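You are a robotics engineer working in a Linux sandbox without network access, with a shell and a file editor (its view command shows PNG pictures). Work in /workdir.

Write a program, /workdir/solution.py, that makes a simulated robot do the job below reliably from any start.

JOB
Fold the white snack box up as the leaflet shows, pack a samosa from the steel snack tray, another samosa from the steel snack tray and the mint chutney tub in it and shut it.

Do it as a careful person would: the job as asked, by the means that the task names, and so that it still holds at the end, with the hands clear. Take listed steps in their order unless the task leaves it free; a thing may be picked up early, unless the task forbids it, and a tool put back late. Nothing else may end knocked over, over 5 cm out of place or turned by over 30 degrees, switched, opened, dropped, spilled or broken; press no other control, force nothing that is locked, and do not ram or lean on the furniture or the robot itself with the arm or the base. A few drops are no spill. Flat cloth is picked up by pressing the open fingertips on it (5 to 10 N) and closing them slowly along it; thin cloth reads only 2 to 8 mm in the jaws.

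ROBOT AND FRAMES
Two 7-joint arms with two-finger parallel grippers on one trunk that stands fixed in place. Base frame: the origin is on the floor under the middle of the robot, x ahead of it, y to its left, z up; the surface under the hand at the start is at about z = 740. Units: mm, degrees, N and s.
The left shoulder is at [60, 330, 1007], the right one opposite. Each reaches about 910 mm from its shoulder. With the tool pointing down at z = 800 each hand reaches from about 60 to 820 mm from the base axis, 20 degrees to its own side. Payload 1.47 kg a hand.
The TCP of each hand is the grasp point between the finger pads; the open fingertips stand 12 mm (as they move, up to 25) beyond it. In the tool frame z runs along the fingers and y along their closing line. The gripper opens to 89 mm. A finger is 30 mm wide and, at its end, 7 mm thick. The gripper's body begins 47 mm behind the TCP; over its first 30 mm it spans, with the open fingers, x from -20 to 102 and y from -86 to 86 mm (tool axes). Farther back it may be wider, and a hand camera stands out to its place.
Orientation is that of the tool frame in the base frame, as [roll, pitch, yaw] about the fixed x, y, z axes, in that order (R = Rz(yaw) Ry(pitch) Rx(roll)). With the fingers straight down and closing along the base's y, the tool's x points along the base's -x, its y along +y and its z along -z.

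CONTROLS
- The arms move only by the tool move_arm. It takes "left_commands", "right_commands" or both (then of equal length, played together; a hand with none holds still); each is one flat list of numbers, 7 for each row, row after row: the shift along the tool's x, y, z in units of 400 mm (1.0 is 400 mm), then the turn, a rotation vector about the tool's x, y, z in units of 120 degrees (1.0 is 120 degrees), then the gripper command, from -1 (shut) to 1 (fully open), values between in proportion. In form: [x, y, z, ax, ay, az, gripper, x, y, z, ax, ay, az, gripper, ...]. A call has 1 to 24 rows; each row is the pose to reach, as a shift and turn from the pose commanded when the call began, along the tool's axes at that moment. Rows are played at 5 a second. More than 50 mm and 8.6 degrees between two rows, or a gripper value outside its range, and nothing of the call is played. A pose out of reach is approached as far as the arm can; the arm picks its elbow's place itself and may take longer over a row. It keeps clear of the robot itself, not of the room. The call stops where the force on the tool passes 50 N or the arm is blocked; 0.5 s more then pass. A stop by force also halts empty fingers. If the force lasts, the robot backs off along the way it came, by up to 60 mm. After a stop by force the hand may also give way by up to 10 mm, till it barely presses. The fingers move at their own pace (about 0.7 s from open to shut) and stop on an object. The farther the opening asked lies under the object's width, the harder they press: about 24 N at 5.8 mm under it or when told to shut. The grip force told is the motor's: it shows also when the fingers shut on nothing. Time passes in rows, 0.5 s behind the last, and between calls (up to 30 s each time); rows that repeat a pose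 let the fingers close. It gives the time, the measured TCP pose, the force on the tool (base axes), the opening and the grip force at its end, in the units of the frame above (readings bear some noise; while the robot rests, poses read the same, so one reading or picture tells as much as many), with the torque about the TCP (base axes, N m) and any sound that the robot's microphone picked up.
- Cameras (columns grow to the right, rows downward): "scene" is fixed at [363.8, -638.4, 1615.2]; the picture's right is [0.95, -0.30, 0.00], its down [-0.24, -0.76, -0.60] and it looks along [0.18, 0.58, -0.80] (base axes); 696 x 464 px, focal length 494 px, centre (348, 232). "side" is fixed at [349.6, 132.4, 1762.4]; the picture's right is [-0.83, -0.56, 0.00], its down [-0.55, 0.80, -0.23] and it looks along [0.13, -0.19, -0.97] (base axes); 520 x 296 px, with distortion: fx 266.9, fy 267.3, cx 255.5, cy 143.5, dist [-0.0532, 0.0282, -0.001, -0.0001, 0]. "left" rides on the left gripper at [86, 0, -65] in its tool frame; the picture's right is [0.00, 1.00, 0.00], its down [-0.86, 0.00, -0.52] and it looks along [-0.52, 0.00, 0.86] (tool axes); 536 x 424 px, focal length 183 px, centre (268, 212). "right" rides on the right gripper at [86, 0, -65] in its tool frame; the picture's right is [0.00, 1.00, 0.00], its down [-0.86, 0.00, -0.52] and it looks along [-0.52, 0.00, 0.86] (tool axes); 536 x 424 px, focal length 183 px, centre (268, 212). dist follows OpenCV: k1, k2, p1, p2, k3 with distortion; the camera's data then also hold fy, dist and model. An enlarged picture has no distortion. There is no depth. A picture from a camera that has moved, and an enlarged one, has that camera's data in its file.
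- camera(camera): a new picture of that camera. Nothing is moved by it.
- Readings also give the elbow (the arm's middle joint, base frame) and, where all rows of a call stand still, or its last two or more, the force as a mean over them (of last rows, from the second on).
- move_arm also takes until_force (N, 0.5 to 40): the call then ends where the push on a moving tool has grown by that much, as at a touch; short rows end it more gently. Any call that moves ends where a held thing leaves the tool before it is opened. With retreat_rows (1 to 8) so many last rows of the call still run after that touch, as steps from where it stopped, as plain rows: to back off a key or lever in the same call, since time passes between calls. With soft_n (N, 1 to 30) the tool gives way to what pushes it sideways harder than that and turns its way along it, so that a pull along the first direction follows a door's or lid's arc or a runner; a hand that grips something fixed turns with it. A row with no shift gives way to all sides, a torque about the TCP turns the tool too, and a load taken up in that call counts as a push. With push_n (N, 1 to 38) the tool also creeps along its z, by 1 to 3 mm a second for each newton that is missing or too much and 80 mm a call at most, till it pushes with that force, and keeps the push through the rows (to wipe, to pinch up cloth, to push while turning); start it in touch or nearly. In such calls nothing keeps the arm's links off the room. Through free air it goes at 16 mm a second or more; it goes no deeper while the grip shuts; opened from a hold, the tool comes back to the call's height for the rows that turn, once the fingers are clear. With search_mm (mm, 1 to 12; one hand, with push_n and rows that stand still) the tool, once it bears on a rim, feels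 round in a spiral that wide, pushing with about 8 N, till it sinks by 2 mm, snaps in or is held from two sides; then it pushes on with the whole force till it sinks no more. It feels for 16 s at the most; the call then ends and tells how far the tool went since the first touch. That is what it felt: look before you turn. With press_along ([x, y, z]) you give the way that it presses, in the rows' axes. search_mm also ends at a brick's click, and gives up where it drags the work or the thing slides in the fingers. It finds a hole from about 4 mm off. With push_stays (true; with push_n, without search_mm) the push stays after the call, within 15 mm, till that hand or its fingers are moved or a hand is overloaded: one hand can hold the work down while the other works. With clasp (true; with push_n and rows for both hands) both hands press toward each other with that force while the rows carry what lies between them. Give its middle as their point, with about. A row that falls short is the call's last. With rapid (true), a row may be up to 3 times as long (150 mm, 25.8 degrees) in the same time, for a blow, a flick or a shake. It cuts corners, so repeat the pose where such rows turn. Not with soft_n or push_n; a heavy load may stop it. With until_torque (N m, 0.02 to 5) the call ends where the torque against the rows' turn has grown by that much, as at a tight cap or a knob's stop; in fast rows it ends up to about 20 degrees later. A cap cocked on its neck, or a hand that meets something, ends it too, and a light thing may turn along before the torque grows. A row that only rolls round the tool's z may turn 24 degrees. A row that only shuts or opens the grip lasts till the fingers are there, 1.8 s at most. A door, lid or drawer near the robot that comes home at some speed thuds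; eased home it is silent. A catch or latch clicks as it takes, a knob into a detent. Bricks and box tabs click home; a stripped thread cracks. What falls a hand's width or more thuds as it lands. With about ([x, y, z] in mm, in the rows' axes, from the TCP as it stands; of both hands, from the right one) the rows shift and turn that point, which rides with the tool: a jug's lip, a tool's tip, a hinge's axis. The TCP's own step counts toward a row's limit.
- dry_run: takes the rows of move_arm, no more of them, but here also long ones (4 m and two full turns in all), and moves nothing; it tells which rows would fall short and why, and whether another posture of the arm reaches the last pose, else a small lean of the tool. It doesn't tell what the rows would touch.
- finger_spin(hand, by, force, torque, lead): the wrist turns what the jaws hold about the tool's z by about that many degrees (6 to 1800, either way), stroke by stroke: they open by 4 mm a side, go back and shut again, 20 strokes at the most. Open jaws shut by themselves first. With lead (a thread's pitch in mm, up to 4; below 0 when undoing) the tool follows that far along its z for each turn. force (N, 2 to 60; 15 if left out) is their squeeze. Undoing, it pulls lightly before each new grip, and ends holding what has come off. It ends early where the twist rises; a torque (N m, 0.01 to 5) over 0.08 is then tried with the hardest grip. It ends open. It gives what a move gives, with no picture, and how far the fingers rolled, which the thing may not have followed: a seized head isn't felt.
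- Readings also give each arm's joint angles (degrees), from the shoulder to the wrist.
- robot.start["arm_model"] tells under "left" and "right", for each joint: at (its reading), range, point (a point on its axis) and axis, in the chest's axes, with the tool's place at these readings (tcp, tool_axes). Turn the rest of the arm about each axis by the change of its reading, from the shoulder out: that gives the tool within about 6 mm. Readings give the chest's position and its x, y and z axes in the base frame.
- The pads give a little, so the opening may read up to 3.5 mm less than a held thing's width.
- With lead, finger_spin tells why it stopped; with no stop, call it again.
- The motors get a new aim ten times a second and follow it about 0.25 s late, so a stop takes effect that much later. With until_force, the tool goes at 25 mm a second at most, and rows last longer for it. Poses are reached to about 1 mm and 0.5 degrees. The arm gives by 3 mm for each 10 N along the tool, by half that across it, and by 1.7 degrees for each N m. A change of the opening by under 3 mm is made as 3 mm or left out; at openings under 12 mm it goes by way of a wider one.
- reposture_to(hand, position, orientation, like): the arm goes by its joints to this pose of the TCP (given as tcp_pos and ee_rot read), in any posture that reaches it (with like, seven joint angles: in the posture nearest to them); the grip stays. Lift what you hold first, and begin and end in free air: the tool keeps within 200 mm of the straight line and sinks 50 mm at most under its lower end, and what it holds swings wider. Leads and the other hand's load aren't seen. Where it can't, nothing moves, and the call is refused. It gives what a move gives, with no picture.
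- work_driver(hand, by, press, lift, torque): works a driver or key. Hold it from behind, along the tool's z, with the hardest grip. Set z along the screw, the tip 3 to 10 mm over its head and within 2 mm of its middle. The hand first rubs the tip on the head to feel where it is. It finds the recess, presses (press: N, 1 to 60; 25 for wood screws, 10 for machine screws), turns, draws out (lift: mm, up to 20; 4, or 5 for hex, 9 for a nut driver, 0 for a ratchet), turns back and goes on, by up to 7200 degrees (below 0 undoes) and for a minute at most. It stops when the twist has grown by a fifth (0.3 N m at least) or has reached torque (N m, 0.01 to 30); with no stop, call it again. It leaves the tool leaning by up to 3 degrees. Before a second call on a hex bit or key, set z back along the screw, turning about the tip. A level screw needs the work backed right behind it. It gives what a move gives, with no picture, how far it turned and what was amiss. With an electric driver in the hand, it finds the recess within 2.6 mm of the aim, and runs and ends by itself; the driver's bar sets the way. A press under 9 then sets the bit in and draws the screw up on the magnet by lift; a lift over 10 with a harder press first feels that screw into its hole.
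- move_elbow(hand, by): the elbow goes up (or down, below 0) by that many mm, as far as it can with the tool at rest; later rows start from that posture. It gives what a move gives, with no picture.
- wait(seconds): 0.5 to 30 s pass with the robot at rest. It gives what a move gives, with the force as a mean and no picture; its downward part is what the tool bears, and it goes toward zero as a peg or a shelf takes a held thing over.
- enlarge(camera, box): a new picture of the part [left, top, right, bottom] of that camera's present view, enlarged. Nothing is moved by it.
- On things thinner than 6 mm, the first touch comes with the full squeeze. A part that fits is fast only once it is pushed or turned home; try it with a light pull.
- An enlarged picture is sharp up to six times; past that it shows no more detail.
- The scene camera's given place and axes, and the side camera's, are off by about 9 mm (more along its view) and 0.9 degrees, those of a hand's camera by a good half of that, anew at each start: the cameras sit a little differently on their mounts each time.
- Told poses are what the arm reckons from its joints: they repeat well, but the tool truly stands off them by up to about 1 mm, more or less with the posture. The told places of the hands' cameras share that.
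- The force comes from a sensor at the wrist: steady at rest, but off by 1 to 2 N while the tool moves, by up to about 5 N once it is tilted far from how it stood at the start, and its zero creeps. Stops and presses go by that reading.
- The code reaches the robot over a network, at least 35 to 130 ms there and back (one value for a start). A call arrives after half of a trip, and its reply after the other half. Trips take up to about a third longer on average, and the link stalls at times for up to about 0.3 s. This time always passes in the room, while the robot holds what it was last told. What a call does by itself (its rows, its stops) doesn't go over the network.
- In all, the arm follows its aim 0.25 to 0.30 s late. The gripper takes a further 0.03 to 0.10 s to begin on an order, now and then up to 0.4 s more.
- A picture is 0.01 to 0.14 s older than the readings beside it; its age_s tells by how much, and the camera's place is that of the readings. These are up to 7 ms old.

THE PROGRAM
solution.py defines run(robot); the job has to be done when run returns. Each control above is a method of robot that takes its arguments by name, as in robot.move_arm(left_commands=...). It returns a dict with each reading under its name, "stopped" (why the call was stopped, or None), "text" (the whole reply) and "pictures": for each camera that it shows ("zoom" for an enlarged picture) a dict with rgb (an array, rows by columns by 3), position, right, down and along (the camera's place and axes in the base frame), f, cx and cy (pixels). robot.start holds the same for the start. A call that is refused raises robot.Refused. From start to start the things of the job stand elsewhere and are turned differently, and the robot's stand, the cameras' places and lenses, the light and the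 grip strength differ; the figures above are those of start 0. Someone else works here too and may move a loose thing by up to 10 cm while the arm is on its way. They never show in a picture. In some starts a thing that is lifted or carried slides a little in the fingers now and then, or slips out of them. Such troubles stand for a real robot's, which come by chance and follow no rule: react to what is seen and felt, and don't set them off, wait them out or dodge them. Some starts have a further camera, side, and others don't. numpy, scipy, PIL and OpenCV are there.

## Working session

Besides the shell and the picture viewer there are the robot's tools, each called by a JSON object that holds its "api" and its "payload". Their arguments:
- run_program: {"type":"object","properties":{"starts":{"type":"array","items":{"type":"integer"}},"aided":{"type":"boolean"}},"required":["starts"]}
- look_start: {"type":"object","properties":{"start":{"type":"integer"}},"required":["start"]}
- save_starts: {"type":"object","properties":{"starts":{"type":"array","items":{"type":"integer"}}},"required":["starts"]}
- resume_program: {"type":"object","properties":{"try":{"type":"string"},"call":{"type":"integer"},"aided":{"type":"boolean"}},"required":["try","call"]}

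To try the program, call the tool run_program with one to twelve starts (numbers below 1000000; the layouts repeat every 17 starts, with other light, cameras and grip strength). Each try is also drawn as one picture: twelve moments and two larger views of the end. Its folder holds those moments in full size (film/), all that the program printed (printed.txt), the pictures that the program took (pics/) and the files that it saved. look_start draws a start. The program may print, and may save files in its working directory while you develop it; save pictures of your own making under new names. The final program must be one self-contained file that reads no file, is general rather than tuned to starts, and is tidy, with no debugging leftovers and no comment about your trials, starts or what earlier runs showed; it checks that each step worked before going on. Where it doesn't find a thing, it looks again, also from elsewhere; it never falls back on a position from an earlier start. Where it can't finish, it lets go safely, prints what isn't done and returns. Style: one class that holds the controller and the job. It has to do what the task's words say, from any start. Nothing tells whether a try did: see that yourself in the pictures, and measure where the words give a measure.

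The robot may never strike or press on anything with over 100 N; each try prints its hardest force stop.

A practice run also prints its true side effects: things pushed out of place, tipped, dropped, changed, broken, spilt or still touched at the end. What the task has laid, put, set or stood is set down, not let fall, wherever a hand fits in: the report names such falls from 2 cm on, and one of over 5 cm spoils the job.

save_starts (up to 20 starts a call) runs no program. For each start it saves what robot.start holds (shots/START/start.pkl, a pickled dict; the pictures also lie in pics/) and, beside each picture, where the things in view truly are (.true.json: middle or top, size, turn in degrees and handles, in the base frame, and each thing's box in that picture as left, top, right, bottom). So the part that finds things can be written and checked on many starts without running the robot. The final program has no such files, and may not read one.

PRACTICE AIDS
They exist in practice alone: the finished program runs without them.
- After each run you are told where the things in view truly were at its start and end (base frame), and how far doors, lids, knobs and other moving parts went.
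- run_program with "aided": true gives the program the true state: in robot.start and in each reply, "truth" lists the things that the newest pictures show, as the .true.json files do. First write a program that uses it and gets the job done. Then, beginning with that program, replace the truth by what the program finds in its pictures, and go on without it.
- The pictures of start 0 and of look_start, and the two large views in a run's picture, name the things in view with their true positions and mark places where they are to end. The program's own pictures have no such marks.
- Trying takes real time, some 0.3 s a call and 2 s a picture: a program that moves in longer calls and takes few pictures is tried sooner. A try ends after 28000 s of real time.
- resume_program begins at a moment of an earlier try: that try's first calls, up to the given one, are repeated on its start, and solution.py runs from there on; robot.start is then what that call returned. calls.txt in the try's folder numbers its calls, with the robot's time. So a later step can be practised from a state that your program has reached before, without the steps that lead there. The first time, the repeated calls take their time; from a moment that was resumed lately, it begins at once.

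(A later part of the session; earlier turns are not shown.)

View /workdir/v/a.png

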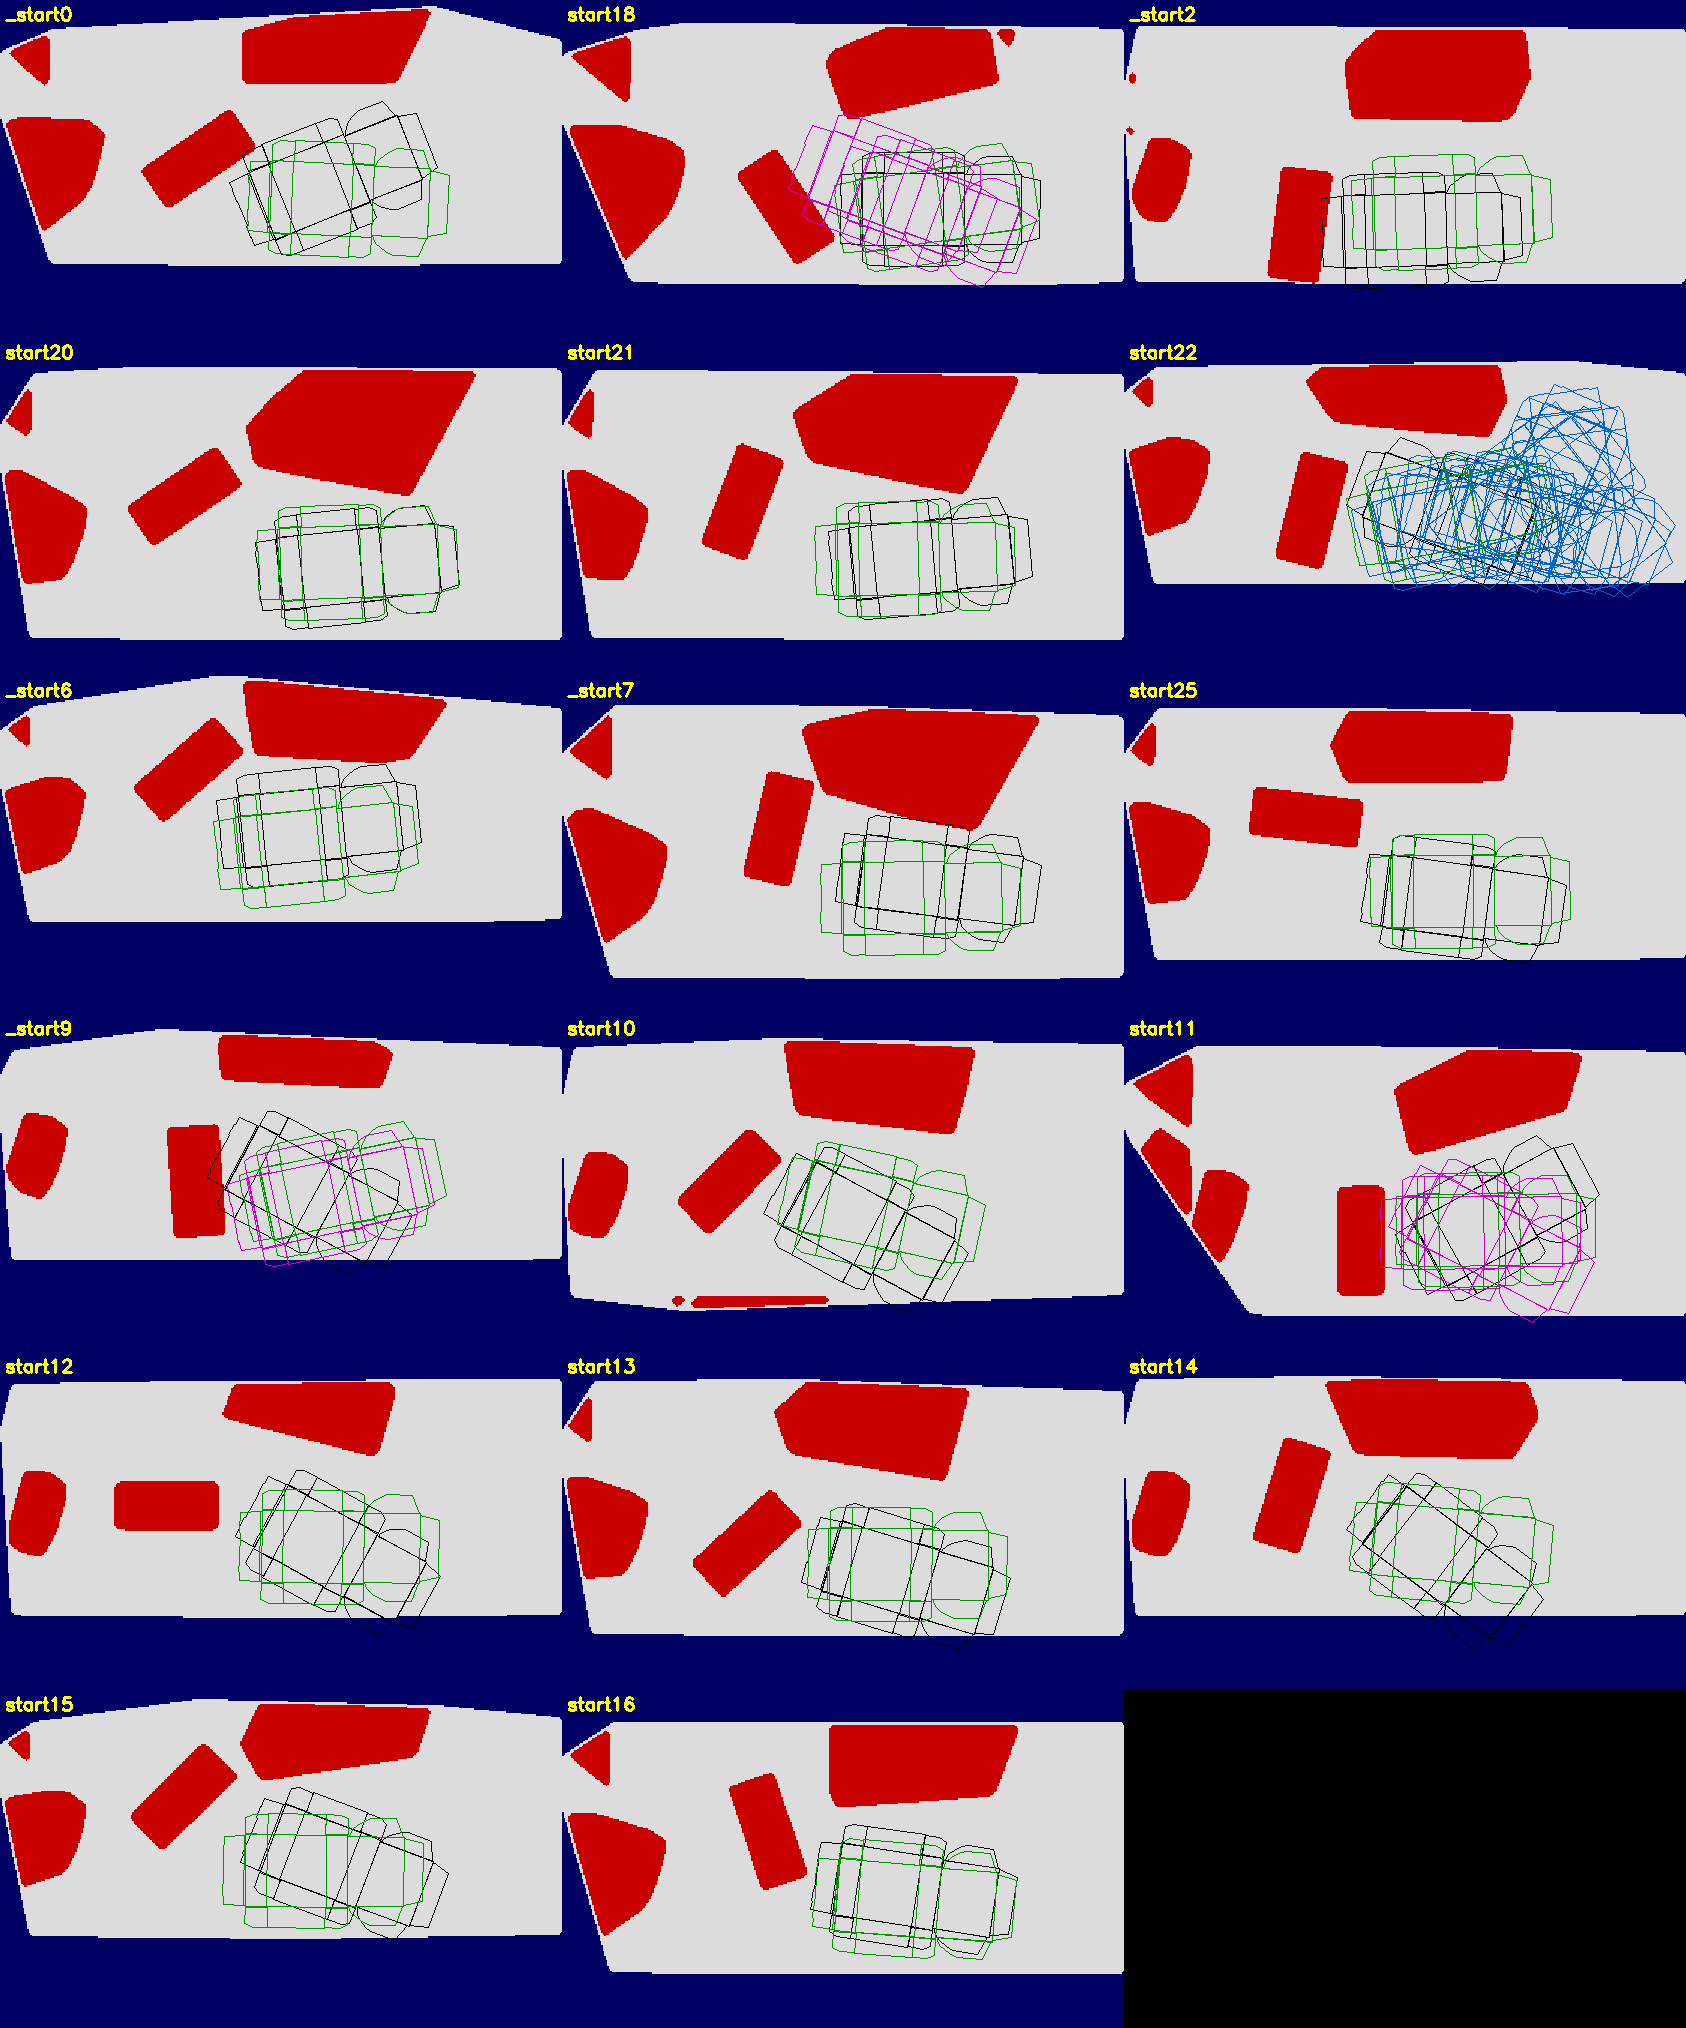

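```bash
cd /workdir; ls; wc -l src/*; cat src/p1.py src/p2.py
```

```text
dev
pics
runs
shots
solution.py
src
start0
t_geo.py
t_list.py
tile.py
v
    4 src/end.py
  232 src/p1.py
  181 src/p2.py
  167 src/p3.py
  195 src/p4.py
  176 src/p5.py
  256 src/p6.py
  178 src/p7.py
 1389 total
"""Fold a snack box from its flat blank, pack two samosas and a chutney tub in it, and shut it.

Lengths are in mm, angles in degrees and forces in N. The box frame has its origin on the counter
under the middle of the floor, x toward the robot, y toward the lid and z up. Headings in that
frame count from x toward y.
"""
import re
from types import SimpleNamespace

import cv2
import numpy as np
from scipy import ndimage
from scipy.optimize import least_squares
from scipy.spatial.transform import Rotation

HANDS = ('left', 'right')
COUNTER = 740.0
UP = np.array([0.0, 0.0, 1.0])


def other_hand(hand):
    return HANDS[hand == 'left']


def vec(*values):
    return np.array(values, float)


def unit(v):
    return v / np.linalg.norm(v, axis=-1, keepdims=True)


def cos(angle):
    return np.cos(np.radians(angle))


def sin(angle):
    return np.sin(np.radians(angle))


def wrap(angle):
    return (angle + 180) % 360 - 180


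def way(angle):
    """The level unit vector with this heading."""
    return vec(cos(angle), sin(angle), 0)


def heading(v):
    return np.degrees(np.arctan2(v[1], v[0]))


def turn(axis, angle):
    return Rotation.from_rotvec(unit(np.asarray(axis, float)) * np.radians(angle)).as_matrix()


def tip_length(opening):
    """How far the fingertips stand beyond the TCP; they swing forward as they close."""
    return np.sqrt(55 ** 2 - (opening / 2 - 9) ** 2) - 30


def blank_panels():
    """The flat blank: name -> (parent, point on the crease, heading away from it, outline)."""
    def whole(*half):
        return list(half) + [(-x, y) for x, y in reversed(half)]

    panels = {
        'floor': (None, (0, 0), 0, whole((96, -79.6), (96, 79.6))),
        'front wall': ('floor', (0, -79.6), -90, whole((96, -79.6), (96, -135.8))),
        'wall top': ('front wall', (0, -135.8), -90, whole((94, -135.8), (94, -140.5))),
        'inner wall': ('wall top', (0, -140.5), -90, whole(
            (94, -140.5), (91, -193.8), (69, -193.8), (67, -196), (37, -196), (35, -193.8))),
        'back wall': ('floor', (0, 79.6), 90, whole((96, 79.6), (96, 135.6))),
        'lid': ('back wall', (0, 135.6), 90, whole((92.5, 135.6), (92.5, 287))),
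        'flap': ('lid', (0, 287), 90, whole((89, 287), (76.8, 336.8))),
    }
    ear = [(98, 77.2), (150.7, 77.2), (150.7, 116.3), (140.5, 136.3), (98, 136.3)]
    wing = [(92.5, 140), (100, 142), (112, 148.5), (123, 161), (135, 179), (141.8, 196), (141.8, 264.2), (92.5, 283.7)]
    for name, sx in (('near', 1), ('far', -1)):
        side = [(96, -77.2), (152, -77.2), (152, 77.2), (96, 77.2)]
        panels[f'{name} side'] = ('floor', (96 * sx, 0), 90 - 90 * sx, [(x * sx, y) for x, y in side])
        panels[f'{name} wing'] = ('lid', (92.5 * sx, 0), 90 - 90 * sx, [(x * sx, y) for x, y in wing])
        for end, sy in (('back', 1), ('front', -1)):
            panels[f'{name} {end} ear'] = (f'{name} side', (0, 77.2 * sy), 90 * sy, [(x * sx, y * sy) for x, y in ear])
    return panels


PANELS = blank_panels()
NAMES = list(PANELS)

# What the pictures are fitted to: the box's x, y and yaw, each crease's angle, each camera's mounting error,
# and how far each arm stands off the place that it reckons.
POSE = slice(0, 3)
CREASE = {name: 3 + i for i, name in enumerate(NAMES)}
MOUNT = {'left': slice(-16, -10), 'right': slice(-10, -4)}
OFFSET = {'left': [-4, -3], 'right': [-2, -1]}
STATE_SIZE = 3 + len(NAMES) + 16


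def panel_chart():
    """A map of the flat blank, two cells a mm, that holds each panel's number (-1 off the card)."""
    chart = np.full((1200, 1200), -1, np.int16)
    for i, name in enumerate(NAMES):
        cells = (np.array(PANELS[name][3]) + (300, 230)) * 2
        cv2.fillPoly(chart, [np.round(cells * 8).astype(np.int32)], i, shift=3)
    return chart


CHART = panel_chart()


def panel_at(points):
    cells = np.clip(np.round((points[..., :2] + (300, 230)) * 2), 0, 1199).astype(int)
    return CHART[cells[..., 1], cells[..., 0]]


def edge_samples():
    """Points along every panel's outline, with the outward normal, and whether the card is cut there or which crease it is."""
    rows = []
    for i, name in enumerate(NAMES):
        outline = np.array(PANELS[name][3], float)
        sense = np.sign(cv2.contourArea(outline.astype(np.float32), oriented=True))
        for a, b in zip(outline, np.roll(outline, -1, axis=0)):
            count = int(np.linalg.norm(b - a) / 6)
            dx, dy = unit(b - a) * sense
            rows += [(i, *(a + (b - a) * (k + 0.5) / count), 1, dy, -dx, 0) for k in range(count)]
    rows = np.array(rows)
    panel, point, normal = rows[:, 0].astype(int), rows[:, 1:4], rows[:, 4:7]
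    neighbour = panel_at(point + 0.9 * normal)
    return SimpleNamespace(panel=panel, point=point, normal=normal, cut=neighbour < 0, crease=CREASE['floor'] + np.maximum(panel, neighbour))


EDGES = edge_samples()


def folded(state):
    """Each panel's rotation and shift from the flat blank to the box frame."""
    rotations, shifts = [np.eye(3)], [np.zeros(3)]
    for name in NAMES[1:]:
        parent, point, away, _ = PANELS[name]
        i, pivot = NAMES.index(parent), vec(*point, 1)
        fold = turn(way(away - 90), state[CREASE[name]])
        rotations.append(rotations[i] @ fold)
        shifts.append(shifts[i] + rotations[i] @ (pivot - fold @ pivot))
    return np.array(rotations), np.array(shifts)


def pixels(image, uv):
    """The image's values at these (column, row) places, interpolated."""
    flat = uv.reshape(-1, 2).astype(np.float32)
    padded = np.resize(flat, (len(flat) // 512 + 1, 512, 2))
    values = cv2.remap(image, padded, None, cv2.INTER_LINEAR, borderMode=cv2.BORDER_REPLICATE)
    return values.reshape(-1, *image.shape[2:])[:len(flat)].reshape(uv.shape[:-1] + image.shape[2:])


def signed_distance(mask):
    return ndimage.distance_transform_edt(mask) - ndimage.distance_transform_edt(~mask)


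MAP_CELL = 4
MAP = np.dstack(np.meshgrid(np.arange(100, 1000, MAP_CELL), np.arange(-800, 700, MAP_CELL), COUNTER, indexing='ij'))


def stage_needs():
    """What each stage of the job asks of the place where the box lies, in the box frame.

    hold: which hand pins the card, at what y, with what force and lean.
    front, lid: where that hand's wrist goes, as (x, y, the camera's heading).
    clear: circles (x, y, radius) that the fingers need free. firm: the same, where they bear on the counter.
    raises: the panels that no longer lie on the counter after it.
    """
    on_floor, on_lid = (0, -55, -90), (0, 73, -90)
    ears = [(x, y) for x in (-125, 125) for y in (60, 160)]
    stages = {
        'sides': dict(
            hold=('front', -70, 24, 0), front=[on_floor], lid=[(167, 5, 180), (110, 5, 180), (-135, 35, 180)],
            clear=[(-174, 10, 24), (174, 10, 24)], firm=[(157, 5, 10)], raises=('side', ' ear')),
        'back ears': dict(
            hold=('front', -70, 24, 0), front=[on_floor], lid=[(x, y, 90) for x, y in ears],
            clear=[(-125, 150, 28), (125, 150, 28)]),
        'front ears': dict(
            hold=('lid', 70, 24, 0), front=[(x, -y, -90) for x, y in ears], lid=[(0, 55, 90)],
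            clear=[(-125, -150, 28), (125, -150, 28)]),
        'front wall': dict(
            hold=('lid', 70, 24, 0), front=[(0, -210, -90), (0, -50, -90), (0, -30, 180), (170, -77, 180)], lid=[(0, 55, 90)],
            clear=[(0, -218, 26)], firm=[(0, -199, 12)], raises=('front wall', 'wall top', 'inner wall')),
        'flap': dict(
            hold=('front', 152, 30, 20), front=[on_lid], lid=[(0, 352, 90), (0, 255, 90)],
            clear=[(0, 360, 26)], firm=[(0, 342, 12)], raises=('flap',)),
        'far wing': dict(
            hold=('front', 152, 30, 20), front=[on_lid], lid=[(-130, 250, 180)], clear=[(-164, 250, 24)], raises=('far wing',)),
        'near wing': dict(
            hold=('front', 152, 30, 20), front=[on_lid], lid=[(157, 250, 180), (100, 250, 180)],
            clear=[(164, 250, 24)], firm=[(147, 250, 10)], raises=('near wing',)),
        'back wall': dict(
            hold=('front', -60, 15, 0), front=[on_floor], lid=[(-92, 380, 90), (0, 440, 90), (-92, 30, 90)],
            clear=[(-92, 345, 35), (0, 330, 30), (0, 425, 35)]),
        'packing': dict(front=[(-46, 14, 180), (46, 14, 180)]),
        'lid': dict(front=[(0, -170, -90), (0, -100, -90)], lid=[(0, 440, 90), (0, 10, 90)], clear=[(0, 330, 30), (0, 425, 35)]),
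    }
    needs, lying = {}, list(NAMES)
    for stage, given in stages.items():
        corners = np.concatenate([PANELS[name][3] for name in lying])
        along = EDGES.point[EDGES.cut & np.isin(EDGES.panel, [NAMES.index(name) for name in lying])][::5, :2]
        card = np.unique(np.round(np.concatenate([corners, along]) / 6) * 6, axis=0)
        needs[stage] = SimpleNamespace(
            hold=given.get('hold'), card=np.column_stack([card, np.full(len(card), 4)]),
            **{key: np.array(given.get(key, []), float).reshape(-1, 3) for key in ('front', 'lid', 'clear', 'firm')})
        lying = [name for name in lying if not name.endswith(given.get('raises', ()))]
    return needs


NEEDS = stage_needs()

# Panels that are pried off the counter and bent past their angle, since card springs back: the place on the crease,
# how far along it the blade moves on, the panel's length, how far it is first bent, and the angles it may rest at.
FOLDS = {
    'near side': ((96, 5), 45, 56, 161, (87.5, 91.5)),
    'far side': ((-96, 5), 45, 56, 162, (87.5, 91.5)),
    'flap': ((0, 287), 0, 49.8, 146, (80, 89)),
    'far wing': ((-92.5, 250), 0, 49.3, 164, (92, 99)),
    'near wing': ((92.5, 250), 0, 49.3, 164, (92, 99)),
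}
SPRING_BACK = 0.55
SLOTS = (('samosa', (46, 14)), ('samosa', (-46, 14)), ('chutney tub', (0, -24)))


class Trouble(Exception):
    """A step could not be done."""


class Packer:
    """The controller of both arms and the job."""

    def __init__(self, robot):
        self.robot = robot
        self.reading = robot.start
        chest = np.array(robot.start['chest position'], float)
        self.shoulder = {hand: chest + robot.start['arm_model'][hand]['point'][0] for hand in HANDS}
        self.aim = {hand: (*self.measured(hand), 89) for hand in HANDS}
        self.rest_force = {hand: np.zeros(3) for hand in HANDS}
        self.clicks = 0
        self.state = np.zeros(STATE_SIZE)
        self.handedness = 1
        self.hands = {}
        self.tint = {}
        self.to_edge = self.to_things = self.to_tray = self.tray = self.supply = None
        self.holding = self.carrying = None

    # ------------------------------------------------------------------ readings and moves

    def note(self, reply):
        if 'left_tcp_pos' in reply:
            self.reading = reply
        self.clicks += sum(line.count('click') for line in reply['text'].splitlines() if line.startswith('heard'))
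        return reply

    def measured(self, hand):
        return (np.array(self.reading[f'{hand}_tcp_pos'], float),
                Rotation.from_euler('xyz', self.reading[f'{hand}_ee_rot'], degrees=True).as_matrix())

    def sync(self, hand):
        self.aim[hand] = (*self.measured(hand), self.aim[hand][2])

    def tare(self, hand):
        self.rest_force[hand] = np.array(self.reading[f'{hand}_force'], float)

    def felt(self, hand):
        """The force on the tool since it was last tared, in base axes."""
        return self.reading[f'{hand}_force'] - self.rest_force[hand]

    def wait(self, seconds):
        self.note(self.robot.wait(seconds=seconds))

    def rows(self, paths, step):
        """Cut paths of (position, rotation, opening) into rows; a None keeps what was there before."""
        rows, last = {hand: [] for hand in paths}, {hand: self.aim[hand] for hand in paths}
        for i in range(max(map(len, paths.values()))):
            legs = {}
            for hand, path in paths.items():
                goal = [old if new is None else new for old, new in zip(last[hand], path[min(i, len(path) - 1)])]
                legs[hand] = (last[hand], goal, Rotation.from_matrix(last[hand][1].T @ goal[1]).as_rotvec(degrees=True))
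                last[hand] = goal
            need = max(max(np.linalg.norm(b[0] - a[0]) / step, np.linalg.norm(spin) / 8.4) for a, b, spin in legs.values())
            count = max(1, int(np.ceil(need - 1e-6)))
            for hand, (a, b, spin) in legs.items():
                for f in np.arange(1, count + 1) / count:
                    rotation = a[1] @ Rotation.from_rotvec(spin * f, degrees=True).as_matrix()
                    rows[hand].append((a[0] + (b[0] - a[0]) * f, rotation, a[2] + (b[2] - a[2]) * f))
        return rows

    def encode(self, hand, rows):
        origin, axes, _ = self.aim[hand]
        numbers = []
        for position, rotation, opening in rows:
            spin = Rotation.from_matrix(axes.T @ rotation).as_rotvec(degrees=True)
            numbers += [*((position - origin) @ axes / 400), *(spin / 120), np.clip(opening / 44.5 - 1, -1, 1)]
        return [float(n) for n in numbers]

    def play(self, paths, step=45, **options):
        """Move the hands along their paths, by at most step mm a row. Gives why they stopped early, or None."""
        rows = self.rows(paths, step)
        while total := len(next(iter(rows.values()))):
            count = int(np.ceil(total / np.ceil(total / 24)))
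            commands = {f'{hand}_commands': self.encode(hand, rows[hand][:count]) for hand in rows}
            reply = self.note(self.robot.move_arm(**commands, **options))
            stopped = reply['stopped']
            for hand in rows:
                self.aim[hand] = rows[hand][count - 1]
                miss = np.linalg.norm(self.measured(hand)[0] - self.aim[hand][0])
                short = 'short' in reply['text'] and miss > 6 and not stopped
                if stopped or short or 'push_n' in options:
                    self.sync(hand)
                if short and 'push_n' not in options:
                    raise Trouble(f'the {hand} arm fell short of its pose')
            if stopped and 'left the tool' in stopped and not self.carrying:
                count = max(int(re.search(r'\d+', stopped).group()) - 1, 1)
            elif stopped and ('left the tool' in stopped or 'until_force' in options):
                return stopped
            elif stopped:
                raise Trouble(stopped)
            rows = {hand: rest[count:] for hand, rest in rows.items()}
        return None

    def move(self, hand, path, step=45, **options):
        return self.play({hand: path}, step, **options)

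    def press(self, hand, force, direction=-UP, rows=6, opening=None, **options):
        """Bear on something with this force."""
        along = [float(v) for v in direction @ self.aim[hand][1]]
        return self.move(hand, [(None, None, opening)] * rows, push_n=force, press_along=along, **options)

    def settle(self, hand, path):
        """Move into free air and rest there. A press leaves the robot's own aim deeper than the tool, so take it afresh."""
        self.move(hand, path + [(None, None, None)])
        goal = self.aim[hand]
        self.sync(hand)
        if np.linalg.norm(self.aim[hand][0] - goal[0]) > 3:
            self.move(hand, [goal])

    def rise(self, hand, height, opening=None):
        x, y, z = self.aim[hand][0]
        self.settle(hand, [(vec(x, y, max(z, COUNTER + height)), None, opening)])

    def twist(self, hand, position, rotation):
        """How far the wrist is turned from having its camera away from the shoulder, and the tool's tilt."""
        tilt = Rotation.align_vectors([rotation[:, 2]], [-UP])[0]
        return wrap(heading(tilt.inv().apply(rotation[:, 0])) - heading(position - self.shoulder[hand])), tilt.as_rotvec()

    def route(self, hand, goal, height):
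        """A path up, across and gently down, on which the wrist turns the way that keeps it off its stop."""
        start = self.aim[hand]
        a, b = (vec(*pose[0][:2], max(pose[0][2], COUNTER + height)) for pose in (start, goal))
        (twist_a, tilt_a), (twist_b, tilt_b) = self.twist(hand, *start[:2]), self.twist(hand, *goal[:2])
        path = [(a, None, None)]
        for f in (1 / 3, 2 / 3, 1):
            position = a + (b - a) * f
            level = self.tool_axes(heading(position - self.shoulder[hand]) + twist_a + (twist_b - twist_a) * f)
            tilt = Rotation.from_rotvec(tilt_a + (tilt_b - tilt_a) * f).as_matrix()
            path.append((position, tilt @ level, start[2] + (goal[2] - start[2]) * f))
        return path + [(goal[0] + UP * gap, goal[1], goal[2]) for gap in (30, 15, 6, 0) if gap == 0 or goal[0][2] + gap < b[2]]

    def travel(self, hand, goal, height=125):
        return self.move(hand, self.route(hand, goal, height))

    def reposture(self, hand, position, rotation):
        """Go to a pose in free air by the joints, ending with the elbow up over the line to the tool."""
        sign = -1 if hand == 'left' else 1
        out = position - self.shoulder[hand]
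        shoulder, elbow = (np.interp(np.hypot(*out[:2]), (300, 660), ends) for ends in ((-10, 50), (165, 75)))
        like = [sign * heading(out), shoulder, 0, elbow, 0, 180 - shoulder - elbow, -sign * self.twist(hand, position, rotation)[0]]
        self.note(self.robot.reposture_to(
            hand=hand, position=[float(v) for v in position], like=[float(v) for v in like],
            orientation=[float(v) for v in Rotation.from_matrix(rotation).as_euler('xyz', degrees=True)]))
        self.sync(hand)

    @staticmethod
    def tool_axes(camera_heading, nod=0):
        """Fingers down, the camera toward this heading (base frame); a nod leans the hand toward its camera."""
        x, z = way(camera_heading) * cos(nod) - UP * sin(nod), -UP * cos(nod) - way(camera_heading) * sin(nod)
        return np.column_stack([x, np.cross(z, x), z])

    # ------------------------------------------------------------------ poses about the box

    def place(self, x, y, z):
        origin, axes = self.frame()
        return origin + axes @ vec(x, y, z)

    def in_box(self, points):
        origin, axes = self.frame()
        return (points - origin) @ axes

    def direction(self, angle):
        return self.frame()[1] @ way(angle)

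    def between(self, at, camera, opening, nod=0):
        """The pose with the point midway between the fingertips at this place of the box frame."""
        axes = self.tool_axes(heading(self.direction(camera)), nod)
        return self.place(*at) - axes[:, 2] * tip_length(opening), axes, opening

    def pad(self, at, toward, camera, opening, lean=0):
        """The pose with the tip of one pad, the one toward this heading, at this place; a lean dips that pad."""
        side = self.direction(toward)
        axes = turn(np.cross(UP, side), lean) @ self.tool_axes(heading(self.direction(camera)))
        side = side * cos(lean) - UP * sin(lean)
        return self.place(*at) - side * opening / 2 - axes[:, 2] * tip_length(opening), axes, opening

    def blade(self, at, push, camera, lean=0, opening=16):
        """The pose with the leading corners of the fingertips' narrow sides at this place; it leans the way it pushes."""
        sign = np.sign(cos(camera - push))
        position, axes, _ = self.between(at, camera, opening, lean * sign)
        return position - axes[:, 0] * 15 * sign, axes, opening
```

```bash
cd /workdir; cat src/p3.py src/p4.py
```

```text
    # ------------------------------------------------------------------ seeing the box

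    def prepare(self, hand, picture):
        """A hand camera's picture with the maps that the searches use."""
        rgb = picture['rgb'].astype(np.float32)
        log = np.log(cv2.GaussianBlur(rgb, (0, 0), 0.6) + 12)
        grey = rgb.mean(axis=2)
        black = (grey < 0.3 * np.percentile(grey, 80)).astype(np.uint8)
        hidden = cv2.dilate(cv2.morphologyEx(black, cv2.MORPH_OPEN, np.ones((6, 6))), np.ones((7, 7)))
        view = SimpleNamespace(
            hand=hand, rgb=rgb, log=log, warmth=log[..., 0] - log[..., 2], f=picture['f'],
            centre=vec(picture['cx'], picture['cy']) - 0.5, position=np.array(picture['position'], float),
            axes=np.array([picture['right'], picture['down'], picture['along']], float).T)
        hidden[:3], hidden[int(view.centre[1] + 0.8 * view.f):], hidden[:, :3], hidden[:, -3:] = 1, 1, 1, 1
        rays = unit(np.dstack([*((np.indices(grey.shape)[::-1].T - view.centre) / view.f).T, np.ones(grey.shape)])) @ view.axes.T
        other, axes = self.measured(other_hand(hand))
        balls = [(other - back * axes[:, 2], 56) for back in range(85, 250, 40)] + [(self.measured(hand)[0], 38)] * (self.carrying == hand)
        for centre, radius in balls:
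            hidden[rays @ (centre - view.position) > np.sqrt(np.sum((centre - view.position) ** 2) - radius ** 2)] = 1
        view.clear = (1 - hidden).astype(np.float32)
        return view

    def photograph(self, hand):
        reply = self.note(self.robot.camera(camera=hand))
        return self.prepare(hand, reply['pictures'][hand])

    def eye(self, view, state=None):
        """The camera's place and axes, corrected for its mounting error."""
        state = self.state if state is None else state
        shift, spin = state[MOUNT[view.hand]].reshape(2, 3)
        position = view.position + view.axes @ shift + vec(*state[OFFSET[view.hand]], 0)
        return position, view.axes @ Rotation.from_rotvec(spin, degrees=True).as_matrix()

    def project(self, view, points, state=None):
        position, axes = self.eye(view, state)
        p = (points - position) @ axes
        return np.where(p[..., 2:] > 20, p[..., :2] / np.maximum(p[..., 2:], 20) * view.f + view.centre, -50)

    def frame(self, state=None):
        """The box frame's origin and axes. It is left-handed where the lid lies to the left."""
        x, y, yaw = (self.state if state is None else state)[POSE]
        return vec(x, y, COUNTER), np.column_stack([way(yaw) * self.handedness, way(yaw + 90), UP])

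    def placed(self, state):
        """Each panel's rotation and shift from the flat blank to the base frame."""
        origin, axes = self.frame(state)
        rotations, shifts = folded(state)
        return axes @ rotations, origin + shifts @ axes.T

    def edges_in(self, view, state):
        """The edge samples that this view should show: as a dark cut face, as an outline or as the ridge of a fold."""
        rotations, shifts = self.placed(state)
        own = rotations[EDGES.panel]
        points = np.einsum('nij,nj->ni', own, EDGES.point) + shifts[EDGES.panel]
        normals, faces = np.einsum('nij,nj->ni', own, EDGES.normal), own[:, :, 2]
        eye = self.eye(view, state)[0]
        rays, ranges = unit(points - eye), np.linalg.norm(points - eye, axis=1)
        width, facing = -2 * np.sum(normals * rays, axis=1) * view.f / ranges, np.sign(np.sum(faces * rays, axis=1))
        across = unit(np.cross(np.cross(normals, faces), rays))
        across *= np.sign(np.sum(across * normals, axis=1))[:, None]
        fold = state[EDGES.crease] * ~EDGES.cut
        dark, ridge = EDGES.cut & (width > 1.1), (fold > 30) & (facing > 0)
        offset = normals * np.tan(np.radians(fold.clip(0, 100) / 2))[:, None] - faces * (facing * ~dark)[:, None]
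        points = points + offset
        ranges = np.linalg.norm(points - eye, axis=1)

        def first_card(targets):
            lines = np.einsum('pji,nj->pni', rotations, unit(targets - eye))
            starts = np.einsum('pji,pj->pi', rotations, eye - shifts)[:, None]
            reach = (1 - starts[..., 2]) / (lines[..., 2] + 1e-9)
            hit = (panel_at(starts + reach[..., None] * lines) == np.arange(len(NAMES))[:, None]) & (reach > 0)
            return np.where(hit, reach, np.inf).min(axis=0)

        aside = across * (1.5 + 2 * ranges / view.f)[:, None]
        ahead, beyond, within = first_card(points), first_card(points + aside), first_card(points - aside)
        uv = self.project(view, points, state)
        shown = (dark | ridge | EDGES.cut & (beyond > ranges + 12)) & (np.minimum(ahead, beyond) > ranges - 0.8 - 4 * ridge)
        shown &= (pixels(view.clear, uv) > 0.99) & (within > ranges - 15)
        return SimpleNamespace(
            panel=EDGES.panel[shown], flat=(EDGES.point + np.einsum('nji,nj->ni', own, offset))[shown], point=points[shown],
            across=across[shown], uv=uv[shown], normal=unit(self.project(view, points + across, state)[shown] - uv[shown]),
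            dark=dark[shown], width=width[shown], scale=np.maximum(view.f / ranges[shown], 1),
            outline=(np.isinf(beyond) & np.isfinite(within))[shown])

    @staticmethod
    def response(view, edges, offsets):
        """How much the picture looks like each edge, at these offsets (pixels) along its normal."""
        along = edges.normal[:, None, ::-1] * (1, -1)

        def profile(shift):
            uv = edges.uv[:, None] + edges.normal[:, None] * (offsets * edges.scale[:, None] + shift[:, None])[..., None]
            return np.mean([pixels(view.log, uv + along * k) for k in (-1.5, 0, 1.5)], axis=0)

        span = np.where(edges.dark, edges.width / 2 + 1.2, 0.9)
        before, middle, after = profile(-span), profile(0 * span), profile(span)
        valley = np.minimum(before, after)[..., 2] - middle[..., 2] + 0.2 * (before + after - 2 * middle)[..., 2]
        step = after - before
        step = np.hypot(step.mean(axis=2), step[..., 0] - step[..., 2])
        return np.where(edges.dark[:, None], valley / 0.2, step / 0.08)

    def search(self, view, span, spin, step):
        """Put the box where its outline best parts white card from the warmer counter; gives that share."""
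        edges = self.edges_in(view, self.state)
        keep = np.flatnonzero(edges.outline)
        if len(keep) < 12:
            return 0
        keep = keep[::len(keep) // 150 + 1]
        origin = self.frame()[0]
        probes = np.array([edges.point[keep] + edges.across[keep] * step * k for k in (0.8, -0.8)]) - origin
        warmth = cv2.GaussianBlur(view.warmth, (0, 0), 0.5 + step / 6)
        grid = np.arange(-span, span + 1e-6, step)
        shifts = np.array([(x, y, 0) for x in grid for y in grid])
        best = (-1, None)
        for angle in np.arange(-spin, spin + 1e-6, step * 0.4):
            uv = self.project(view, origin + (probes @ turn(UP, angle).T)[:, None] + shifts[None, :, None])
            outside, inside = pixels(warmth, uv)
            scores = np.mean(np.tanh((outside - inside) / 0.06) * pixels(view.clear, uv).min(axis=0), axis=1)
            best = max(best, (scores.max(), (*shifts[scores.argmax(), :2], angle)))
        self.state[POSE] += best[1]
        return best[0]

    def search_crease(self, view, name):
        """Set a crease to the angle at which the edges that swing with it show best; gives how well they show."""
        _, hinge, away, _ = PANELS[name]
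        family = [name]
        for other in NAMES:
            family += [other] * (PANELS[other][0] in family)
        angles = np.append(np.arange(-48 * name.endswith(' ear'), 61 if name.endswith(' wall') else 121, 3), self.angle(name))
        state, scores = self.state.copy(), []
        for angle in angles:
            state[CREASE[name]] = angle
            edges = self.edges_in(view, state)
            swinging = np.isin(edges.panel, [NAMES.index(other) for other in family]) & ((edges.flat - vec(*hinge, 0)) @ way(away) > 8)
            strength = np.tanh(self.response(view, edges, vec(-1, 0, 1)).max(axis=1).clip(0) ** 2)
            scores.append(np.sum(strength[swinging] - 0.3) - 0.1 * min(abs(angle - self.angle(name)), 20))
        self.state[CREASE[name]] = angles[int(np.argmax(scores))]
        self.scores=getattr(self,'scores',{}); self.scores[name]=max(scores)
        return max(scores)

    def fit(self, views, slack, radii=(5, 2.5, 1.5)):
        """Fit the state to the edges in the views; slack says how far each entry may be off. Gives the share of edges found."""
        free, prior = np.flatnonzero(slack), self.state.copy()
        for radius in radii:
            offsets, matches, expected = np.arange(-radius, radius + 0.1, 0.25), [], 0
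            for view in views:
                edges = self.edges_in(view, self.state)
                response = self.response(view, edges, offsets)
                peak = np.argmax(response * np.exp(-0.3 * (offsets / radius) ** 2), axis=1)
                found = (response[np.arange(len(peak)), peak] > 0.6) & (peak > 0) & (peak < len(offsets) - 1)
                seen, gauge = edges.uv + edges.normal * (offsets[peak] * edges.scale)[:, None], edges.normal / edges.scale[:, None]
                matches.append((view, edges.panel[found], edges.flat[found], gauge[found], seen[found]))
                expected += len(peak)

            def misses(values):
                state = prior.copy()
                state[free] = values
                rotations, shifts = self.placed(state)
                out = []
                for view, panel, flat, gauge, seen in matches:
                    points = np.einsum('nij,nj->ni', rotations[panel], flat) + shifts[panel]
                    out.append(np.sum((self.project(view, points, state) - seen) * gauge, axis=1) / (0.3 * radius + 0.3))
                return np.concatenate(out + [(values - prior[free]) / slack[free]])

            result = least_squares(misses, self.state[free], loss='cauchy', x_scale=slack[free], max_nfev=12)
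            self.state[free] = result.x
        return np.sum(abs(result.fun[:-len(free)]) < 1.3) / max(expected, 40)

    def locate(self, view, creases=()):
        """Take the box's pose from a picture, and the angles of the creases that may have changed."""
        slack = np.zeros(STATE_SIZE)
        slack[POSE] = 6, 6, 2
        slack[[i for i in CREASE.values() if abs(self.state[i]) > 3]] = 1.5
        slack[[CREASE[name] for name in creases]] = 5
        before, fits = self.state.copy(), []
        for searches in ([None], [(20, 11.2, 4)] * 2, [(120, 48, 8), (20, 11.2, 4)]):
            self.state = before.copy()
            for search in searches:
                if search:
                    self.search(view, *search)
                self.fit([view], slack)
                for name in creases:
                    self.search_crease(view, name)
            fits.append((self.fit([view], slack), self.state))
            if fits[-1][0] > 0.8:
                break
        share, state = max(fits, key=lambda fit: fit[0])
        self.share = share
        self.state = state if share > 0.62 else before
        return share > 0.62

    def angle(self, name):
        return self.state[CREASE[name]]

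    def within_reach(self, hand, position):
        out = (position - self.shoulder[hand]) * (1, 1, 0)
        return position - out + unit(out) * np.clip(np.linalg.norm(out), 230, 690)

    def hover(self, hand, spot, camera=None, height=125):
        """Bring the open hand to this spot, its camera as near to that heading (box frame) as the wrist allows."""
        spot = self.within_reach(hand, spot)
        out = heading(spot - self.shoulder[hand])
        twist = 0 if camera is None else np.clip(wrap(heading(self.direction(camera)) - out), -150, 150)
        self.settle(hand, self.route(hand, (spot, self.tool_axes(out + twist), 89), height))

    def inspect(self, hand, y, *creases):
        """Look at the box from above this place on its middle line, and from higher up if that fails."""
        for x, z in ((0, 150), (40, 230)):
            self.hover(hand, self.place(x, y, z + 40 * (self.angle('back wall') > 10)), -90 if hand == self.hands['front'] else 90)
            view = self.photograph(hand)
            if self.locate(view, creases):
                break
        else:
            raise Trouble('the box was lost from sight')
        if self.holding and np.linalg.norm(self.in_box(self.measured(self.holding.hand)[0]) - self.holding.at) > 18:
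            raise Trouble('the box has moved under the hand that holds it')
        return view

    # ------------------------------------------------------------------ seeing the counter and the snacks

    def overview(self, aside):
        """Pictures from high over the counter, each camera looking straight down."""
        for hand, y in zip(HANDS, (200, -250)):
            self.rise(hand, 200, 89)
            self.move(hand, [(vec(400, self.aim[hand][0][1], 1070), None, None)])
            self.reposture(hand, vec(400, y + aside, 1060), self.tool_axes(0, -31))
        return [self.photograph(hand) for hand in HANDS]

    def spot_blank(self, view):
        """Search a whole picture for the flat blank."""
        self.state[POSE] = *(view.position[:2] + (-25, 50)), 180
        found = self.search(view, 220, 180, 11) > 0.42
        self.search(view, 12, 4.8, 4)
        return found

    def survey(self):
        """Find the blank, learn from it how the hand cameras sit, map the counter and find the snacks."""
        for aside in (0, 0, -120, 120):
            self.state[:] = 0
            views = self.overview(aside)
            if not any(self.spot_blank(view) for view in reversed(views)):
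                continue
            spots = sorted((self.place(0, y, 190) for y in (-120, 180)), key=lambda spot: -spot[1])
            spots = {hand: self.within_reach(hand, spot) for hand, spot in zip(HANDS, spots)}
            for twists in ((0, 0), (45, 90, 90), (0, -90, -90)):
                self.play({hand: [(spot, self.tool_axes(heading(spot - self.shoulder[hand]) + twist), 89) for twist in twists]
                           for hand, spot in spots.items()})
                views += [self.photograph(hand) for hand in HANDS]
            slack = np.zeros(STATE_SIZE)
            slack[POSE] = 20, 20, 5
            for hand in HANDS:
                slack[MOUNT[hand]], slack[OFFSET[hand]] = (5, 5, 8, 0.6, 0.6, 0.6), 1.5
            if self.fit(views, slack, (12, 8, 5, 2.5, 1.5)) < 0.75:
                continue
            self.state[OFFSET['left'] + OFFSET['right']] = 0
            self.map_counter(views)
            snacks = max((self.snacks_in(view) for view in views), key=len)
            if snacks:
                self.supply = np.mean([snack.middle for snack in snacks], axis=0)
                self.map_tray()
                self.handedness = 1 if self.supply[1] > self.place(0, 70, 0)[1] else -1
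                self.hands['front'], self.hands['lid'] = HANDS[::self.handedness]
                return
        raise Trouble('the flat box and the snacks were not found')

    def from_above(self, view, points):
        """The picture's log colours at these points, and which of the points it shows from steeply above."""
        uv = self.project(view, points)
        steep = unit(self.eye(view)[0] - points)[..., 2] > 0.45
        return pixels(view.log, uv), (pixels(view.clear, uv) > 0.99) & steep

    def hues(self, view, colour):
        """Warmth and greenness of log colours, with the white card as zero."""
        colour = colour - self.tint[view.hand][0]
        return colour @ (1, 0, -1), colour @ (-0.5, 1, -0.5)

    def like_counter(self, view, colour):
        (warmth, green), (usual_warmth, usual_green) = (self.hues(view, c) for c in (colour, self.tint[view.hand][1]))
        return (warmth > 0.55 * usual_warmth) & (warmth < 2.6 * usual_warmth) & (abs(green - usual_green) < 0.07)

    def map_counter(self, views):
        """Map how far each spot of the counter is from its edge, and from the things that stand on it."""
        card = panel_at(self.in_box(MAP)) >= 0
        inside = signed_distance(card) * MAP_CELL
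        seen = [self.from_above(view, MAP) for view in views]
        for hand in HANDS:
            self.tint[hand] = [
                np.median(np.concatenate([colour[shown & zone] for view, (colour, shown) in zip(views, seen) if view.hand == hand]), axis=0)
                for zone in (inside > 12, (inside < -10) & (inside > -60))]
        votes = sum(shown & self.like_counter(view, colour) & (colour[..., 1] > self.tint[view.hand][1][1] - 0.9)
                    for view, (colour, shown) in zip(views, seen))
        looks = sum(shown for _, shown in seen)
        bare = ndimage.binary_opening(votes > 0.4 * looks, iterations=2)
        labels = ndimage.label(bare | (inside > -9))[0]
        bare &= labels == np.median(labels[card])

        def hulls(*masks):
            filled = np.zeros(card.shape, np.uint8)
            for mask in masks:
                cv2.fillConvexPoly(filled, cv2.convexHull(np.argwhere(mask)[:, ::-1].astype(np.int32)), 1)
            return filled > 0

        self.to_edge = signed_distance(hulls(bare)) * MAP_CELL
        labels, count = ndimage.label(ndimage.binary_opening((self.to_edge > 10) & (looks > 0) & ~bare & (inside < -4.5), iterations=2))
        self.to_things = signed_distance(~hulls(*(labels == i + 1 for i in range(count)))) * MAP_CELL

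    def map_tray(self):
        """Take the thing that the snacks lie on for the tray: a rectangle, whose corner may stand on the blank."""
        labels = ndimage.label(self.to_things < 0)[0]
        label = labels.flat[np.argmin(np.linalg.norm(MAP - self.supply, axis=2) + 1e4 * (labels == 0))]
        middle, sides, angle = cv2.minAreaRect(MAP[labels == label][:, :2].astype(np.float32))
        middle = vec(*middle, COUNTER)
        self.tray = middle, angle + 90 * np.argmin(sides), min(sides)
        beyond = abs((MAP - middle) @ np.column_stack([way(angle), way(angle + 90)])) - np.divide(sides, 2) + 15
        self.to_tray = np.linalg.norm(beyond.clip(0), axis=2) + beyond.max(axis=2).clip(None, 0) - 15
        self.to_things = np.minimum(self.to_things, self.to_tray)

    def snacks_in(self, view):
        """The samosas (golden triangles) and tubs (round green labels) in a picture, with their outlines on the counter."""
        eye = self.eye(view)[0]
        cell = (eye[2] - COUNTER) / 230
        steps = np.arange(-280, 281) * cell
        grid = np.dstack(np.meshgrid(eye[0] + steps, eye[1] + steps, COUNTER, indexing='ij'))

        def hues_at(height):
            uv = self.project(view, grid + UP * height)
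            framed = np.all((uv > 0) & (uv < view.log.shape[1::-1]), axis=2)
            return [hue * framed for hue in self.hues(view, pixels(view.log, uv))]

        def blobs(mask, neck):
            labels, count = ndimage.label(ndimage.distance_transform_edt(mask) * cell > neck)
            away, nearest = ndimage.distance_transform_edt(labels == 0, return_indices=True)
            labels = labels[tuple(nearest)] * (mask & (away * cell < 2 * neck))
            return [grid[labels == i + 1] for i in range(count)]

        def disc(width):
            return cv2.getStructuringElement(cv2.MORPH_ELLIPSE, (2 * int(width / cell / 2) + 1,) * 2)

        snacks, round_about = [], np.array([way(angle) for angle in range(0, 360, 6)])
        for points in blobs((hues_at(7)[0] > 0.6) & (hues_at(21)[0] > 0.6), 10):
            middle = points.mean(axis=0)
            reaches = ((points - middle) @ round_about.T).max(axis=0)
            apex = np.degrees(np.angle(reaches @ np.exp(3j * np.radians(range(0, 360, 6))))) / 3
            if 1200 < len(points) * cell ** 2 < 3200 and reaches.max() < 48:
                snacks.append(SimpleNamespace(kind='samosa', middle=middle, points=points, closings=apex + vec(0, 120, 240)))
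        green = (hues_at(27)[1] > 0.13).astype(np.uint8)
        for points in blobs(ndimage.binary_fill_holes(cv2.morphologyEx(green, cv2.MORPH_CLOSE, disc(5))), 11):
            centre, radius = cv2.minEnclosingCircle(points[:, :2].astype(np.float32))
            if 16 < radius < 23 and len(points) * cell ** 2 > 0.75 * np.pi * radius ** 2:
                middle = vec(*centre, COUNTER)
                snacks.append(SimpleNamespace(kind='chutney tub', middle=middle, points=middle + 25.5 * round_about,
                                              closings=np.arange(0, 360, 15)))
        snacks = [snack for snack in snacks if self.mapped(self.to_edge, snack.middle) > 0]
        colour, shown = self.from_above(view, grid + UP * 12)
        to_rim = abs(signed_distance(ndimage.binary_opening(self.like_counter(view, colour) & shown, iterations=3)) * cell + 5) - 5
        for snack in snacks:
            snack.to_rim = lambda points: pixels(to_rim.astype(np.float32), (points[:, 1::-1] - grid[0, 0, 1::-1]) / cell)
        return snacks

    @staticmethod
    def mapped(field, points):
        return pixels(field.astype(np.float32), (points[..., 1::-1] - MAP[0, 0, 1::-1]) / MAP_CELL)
```

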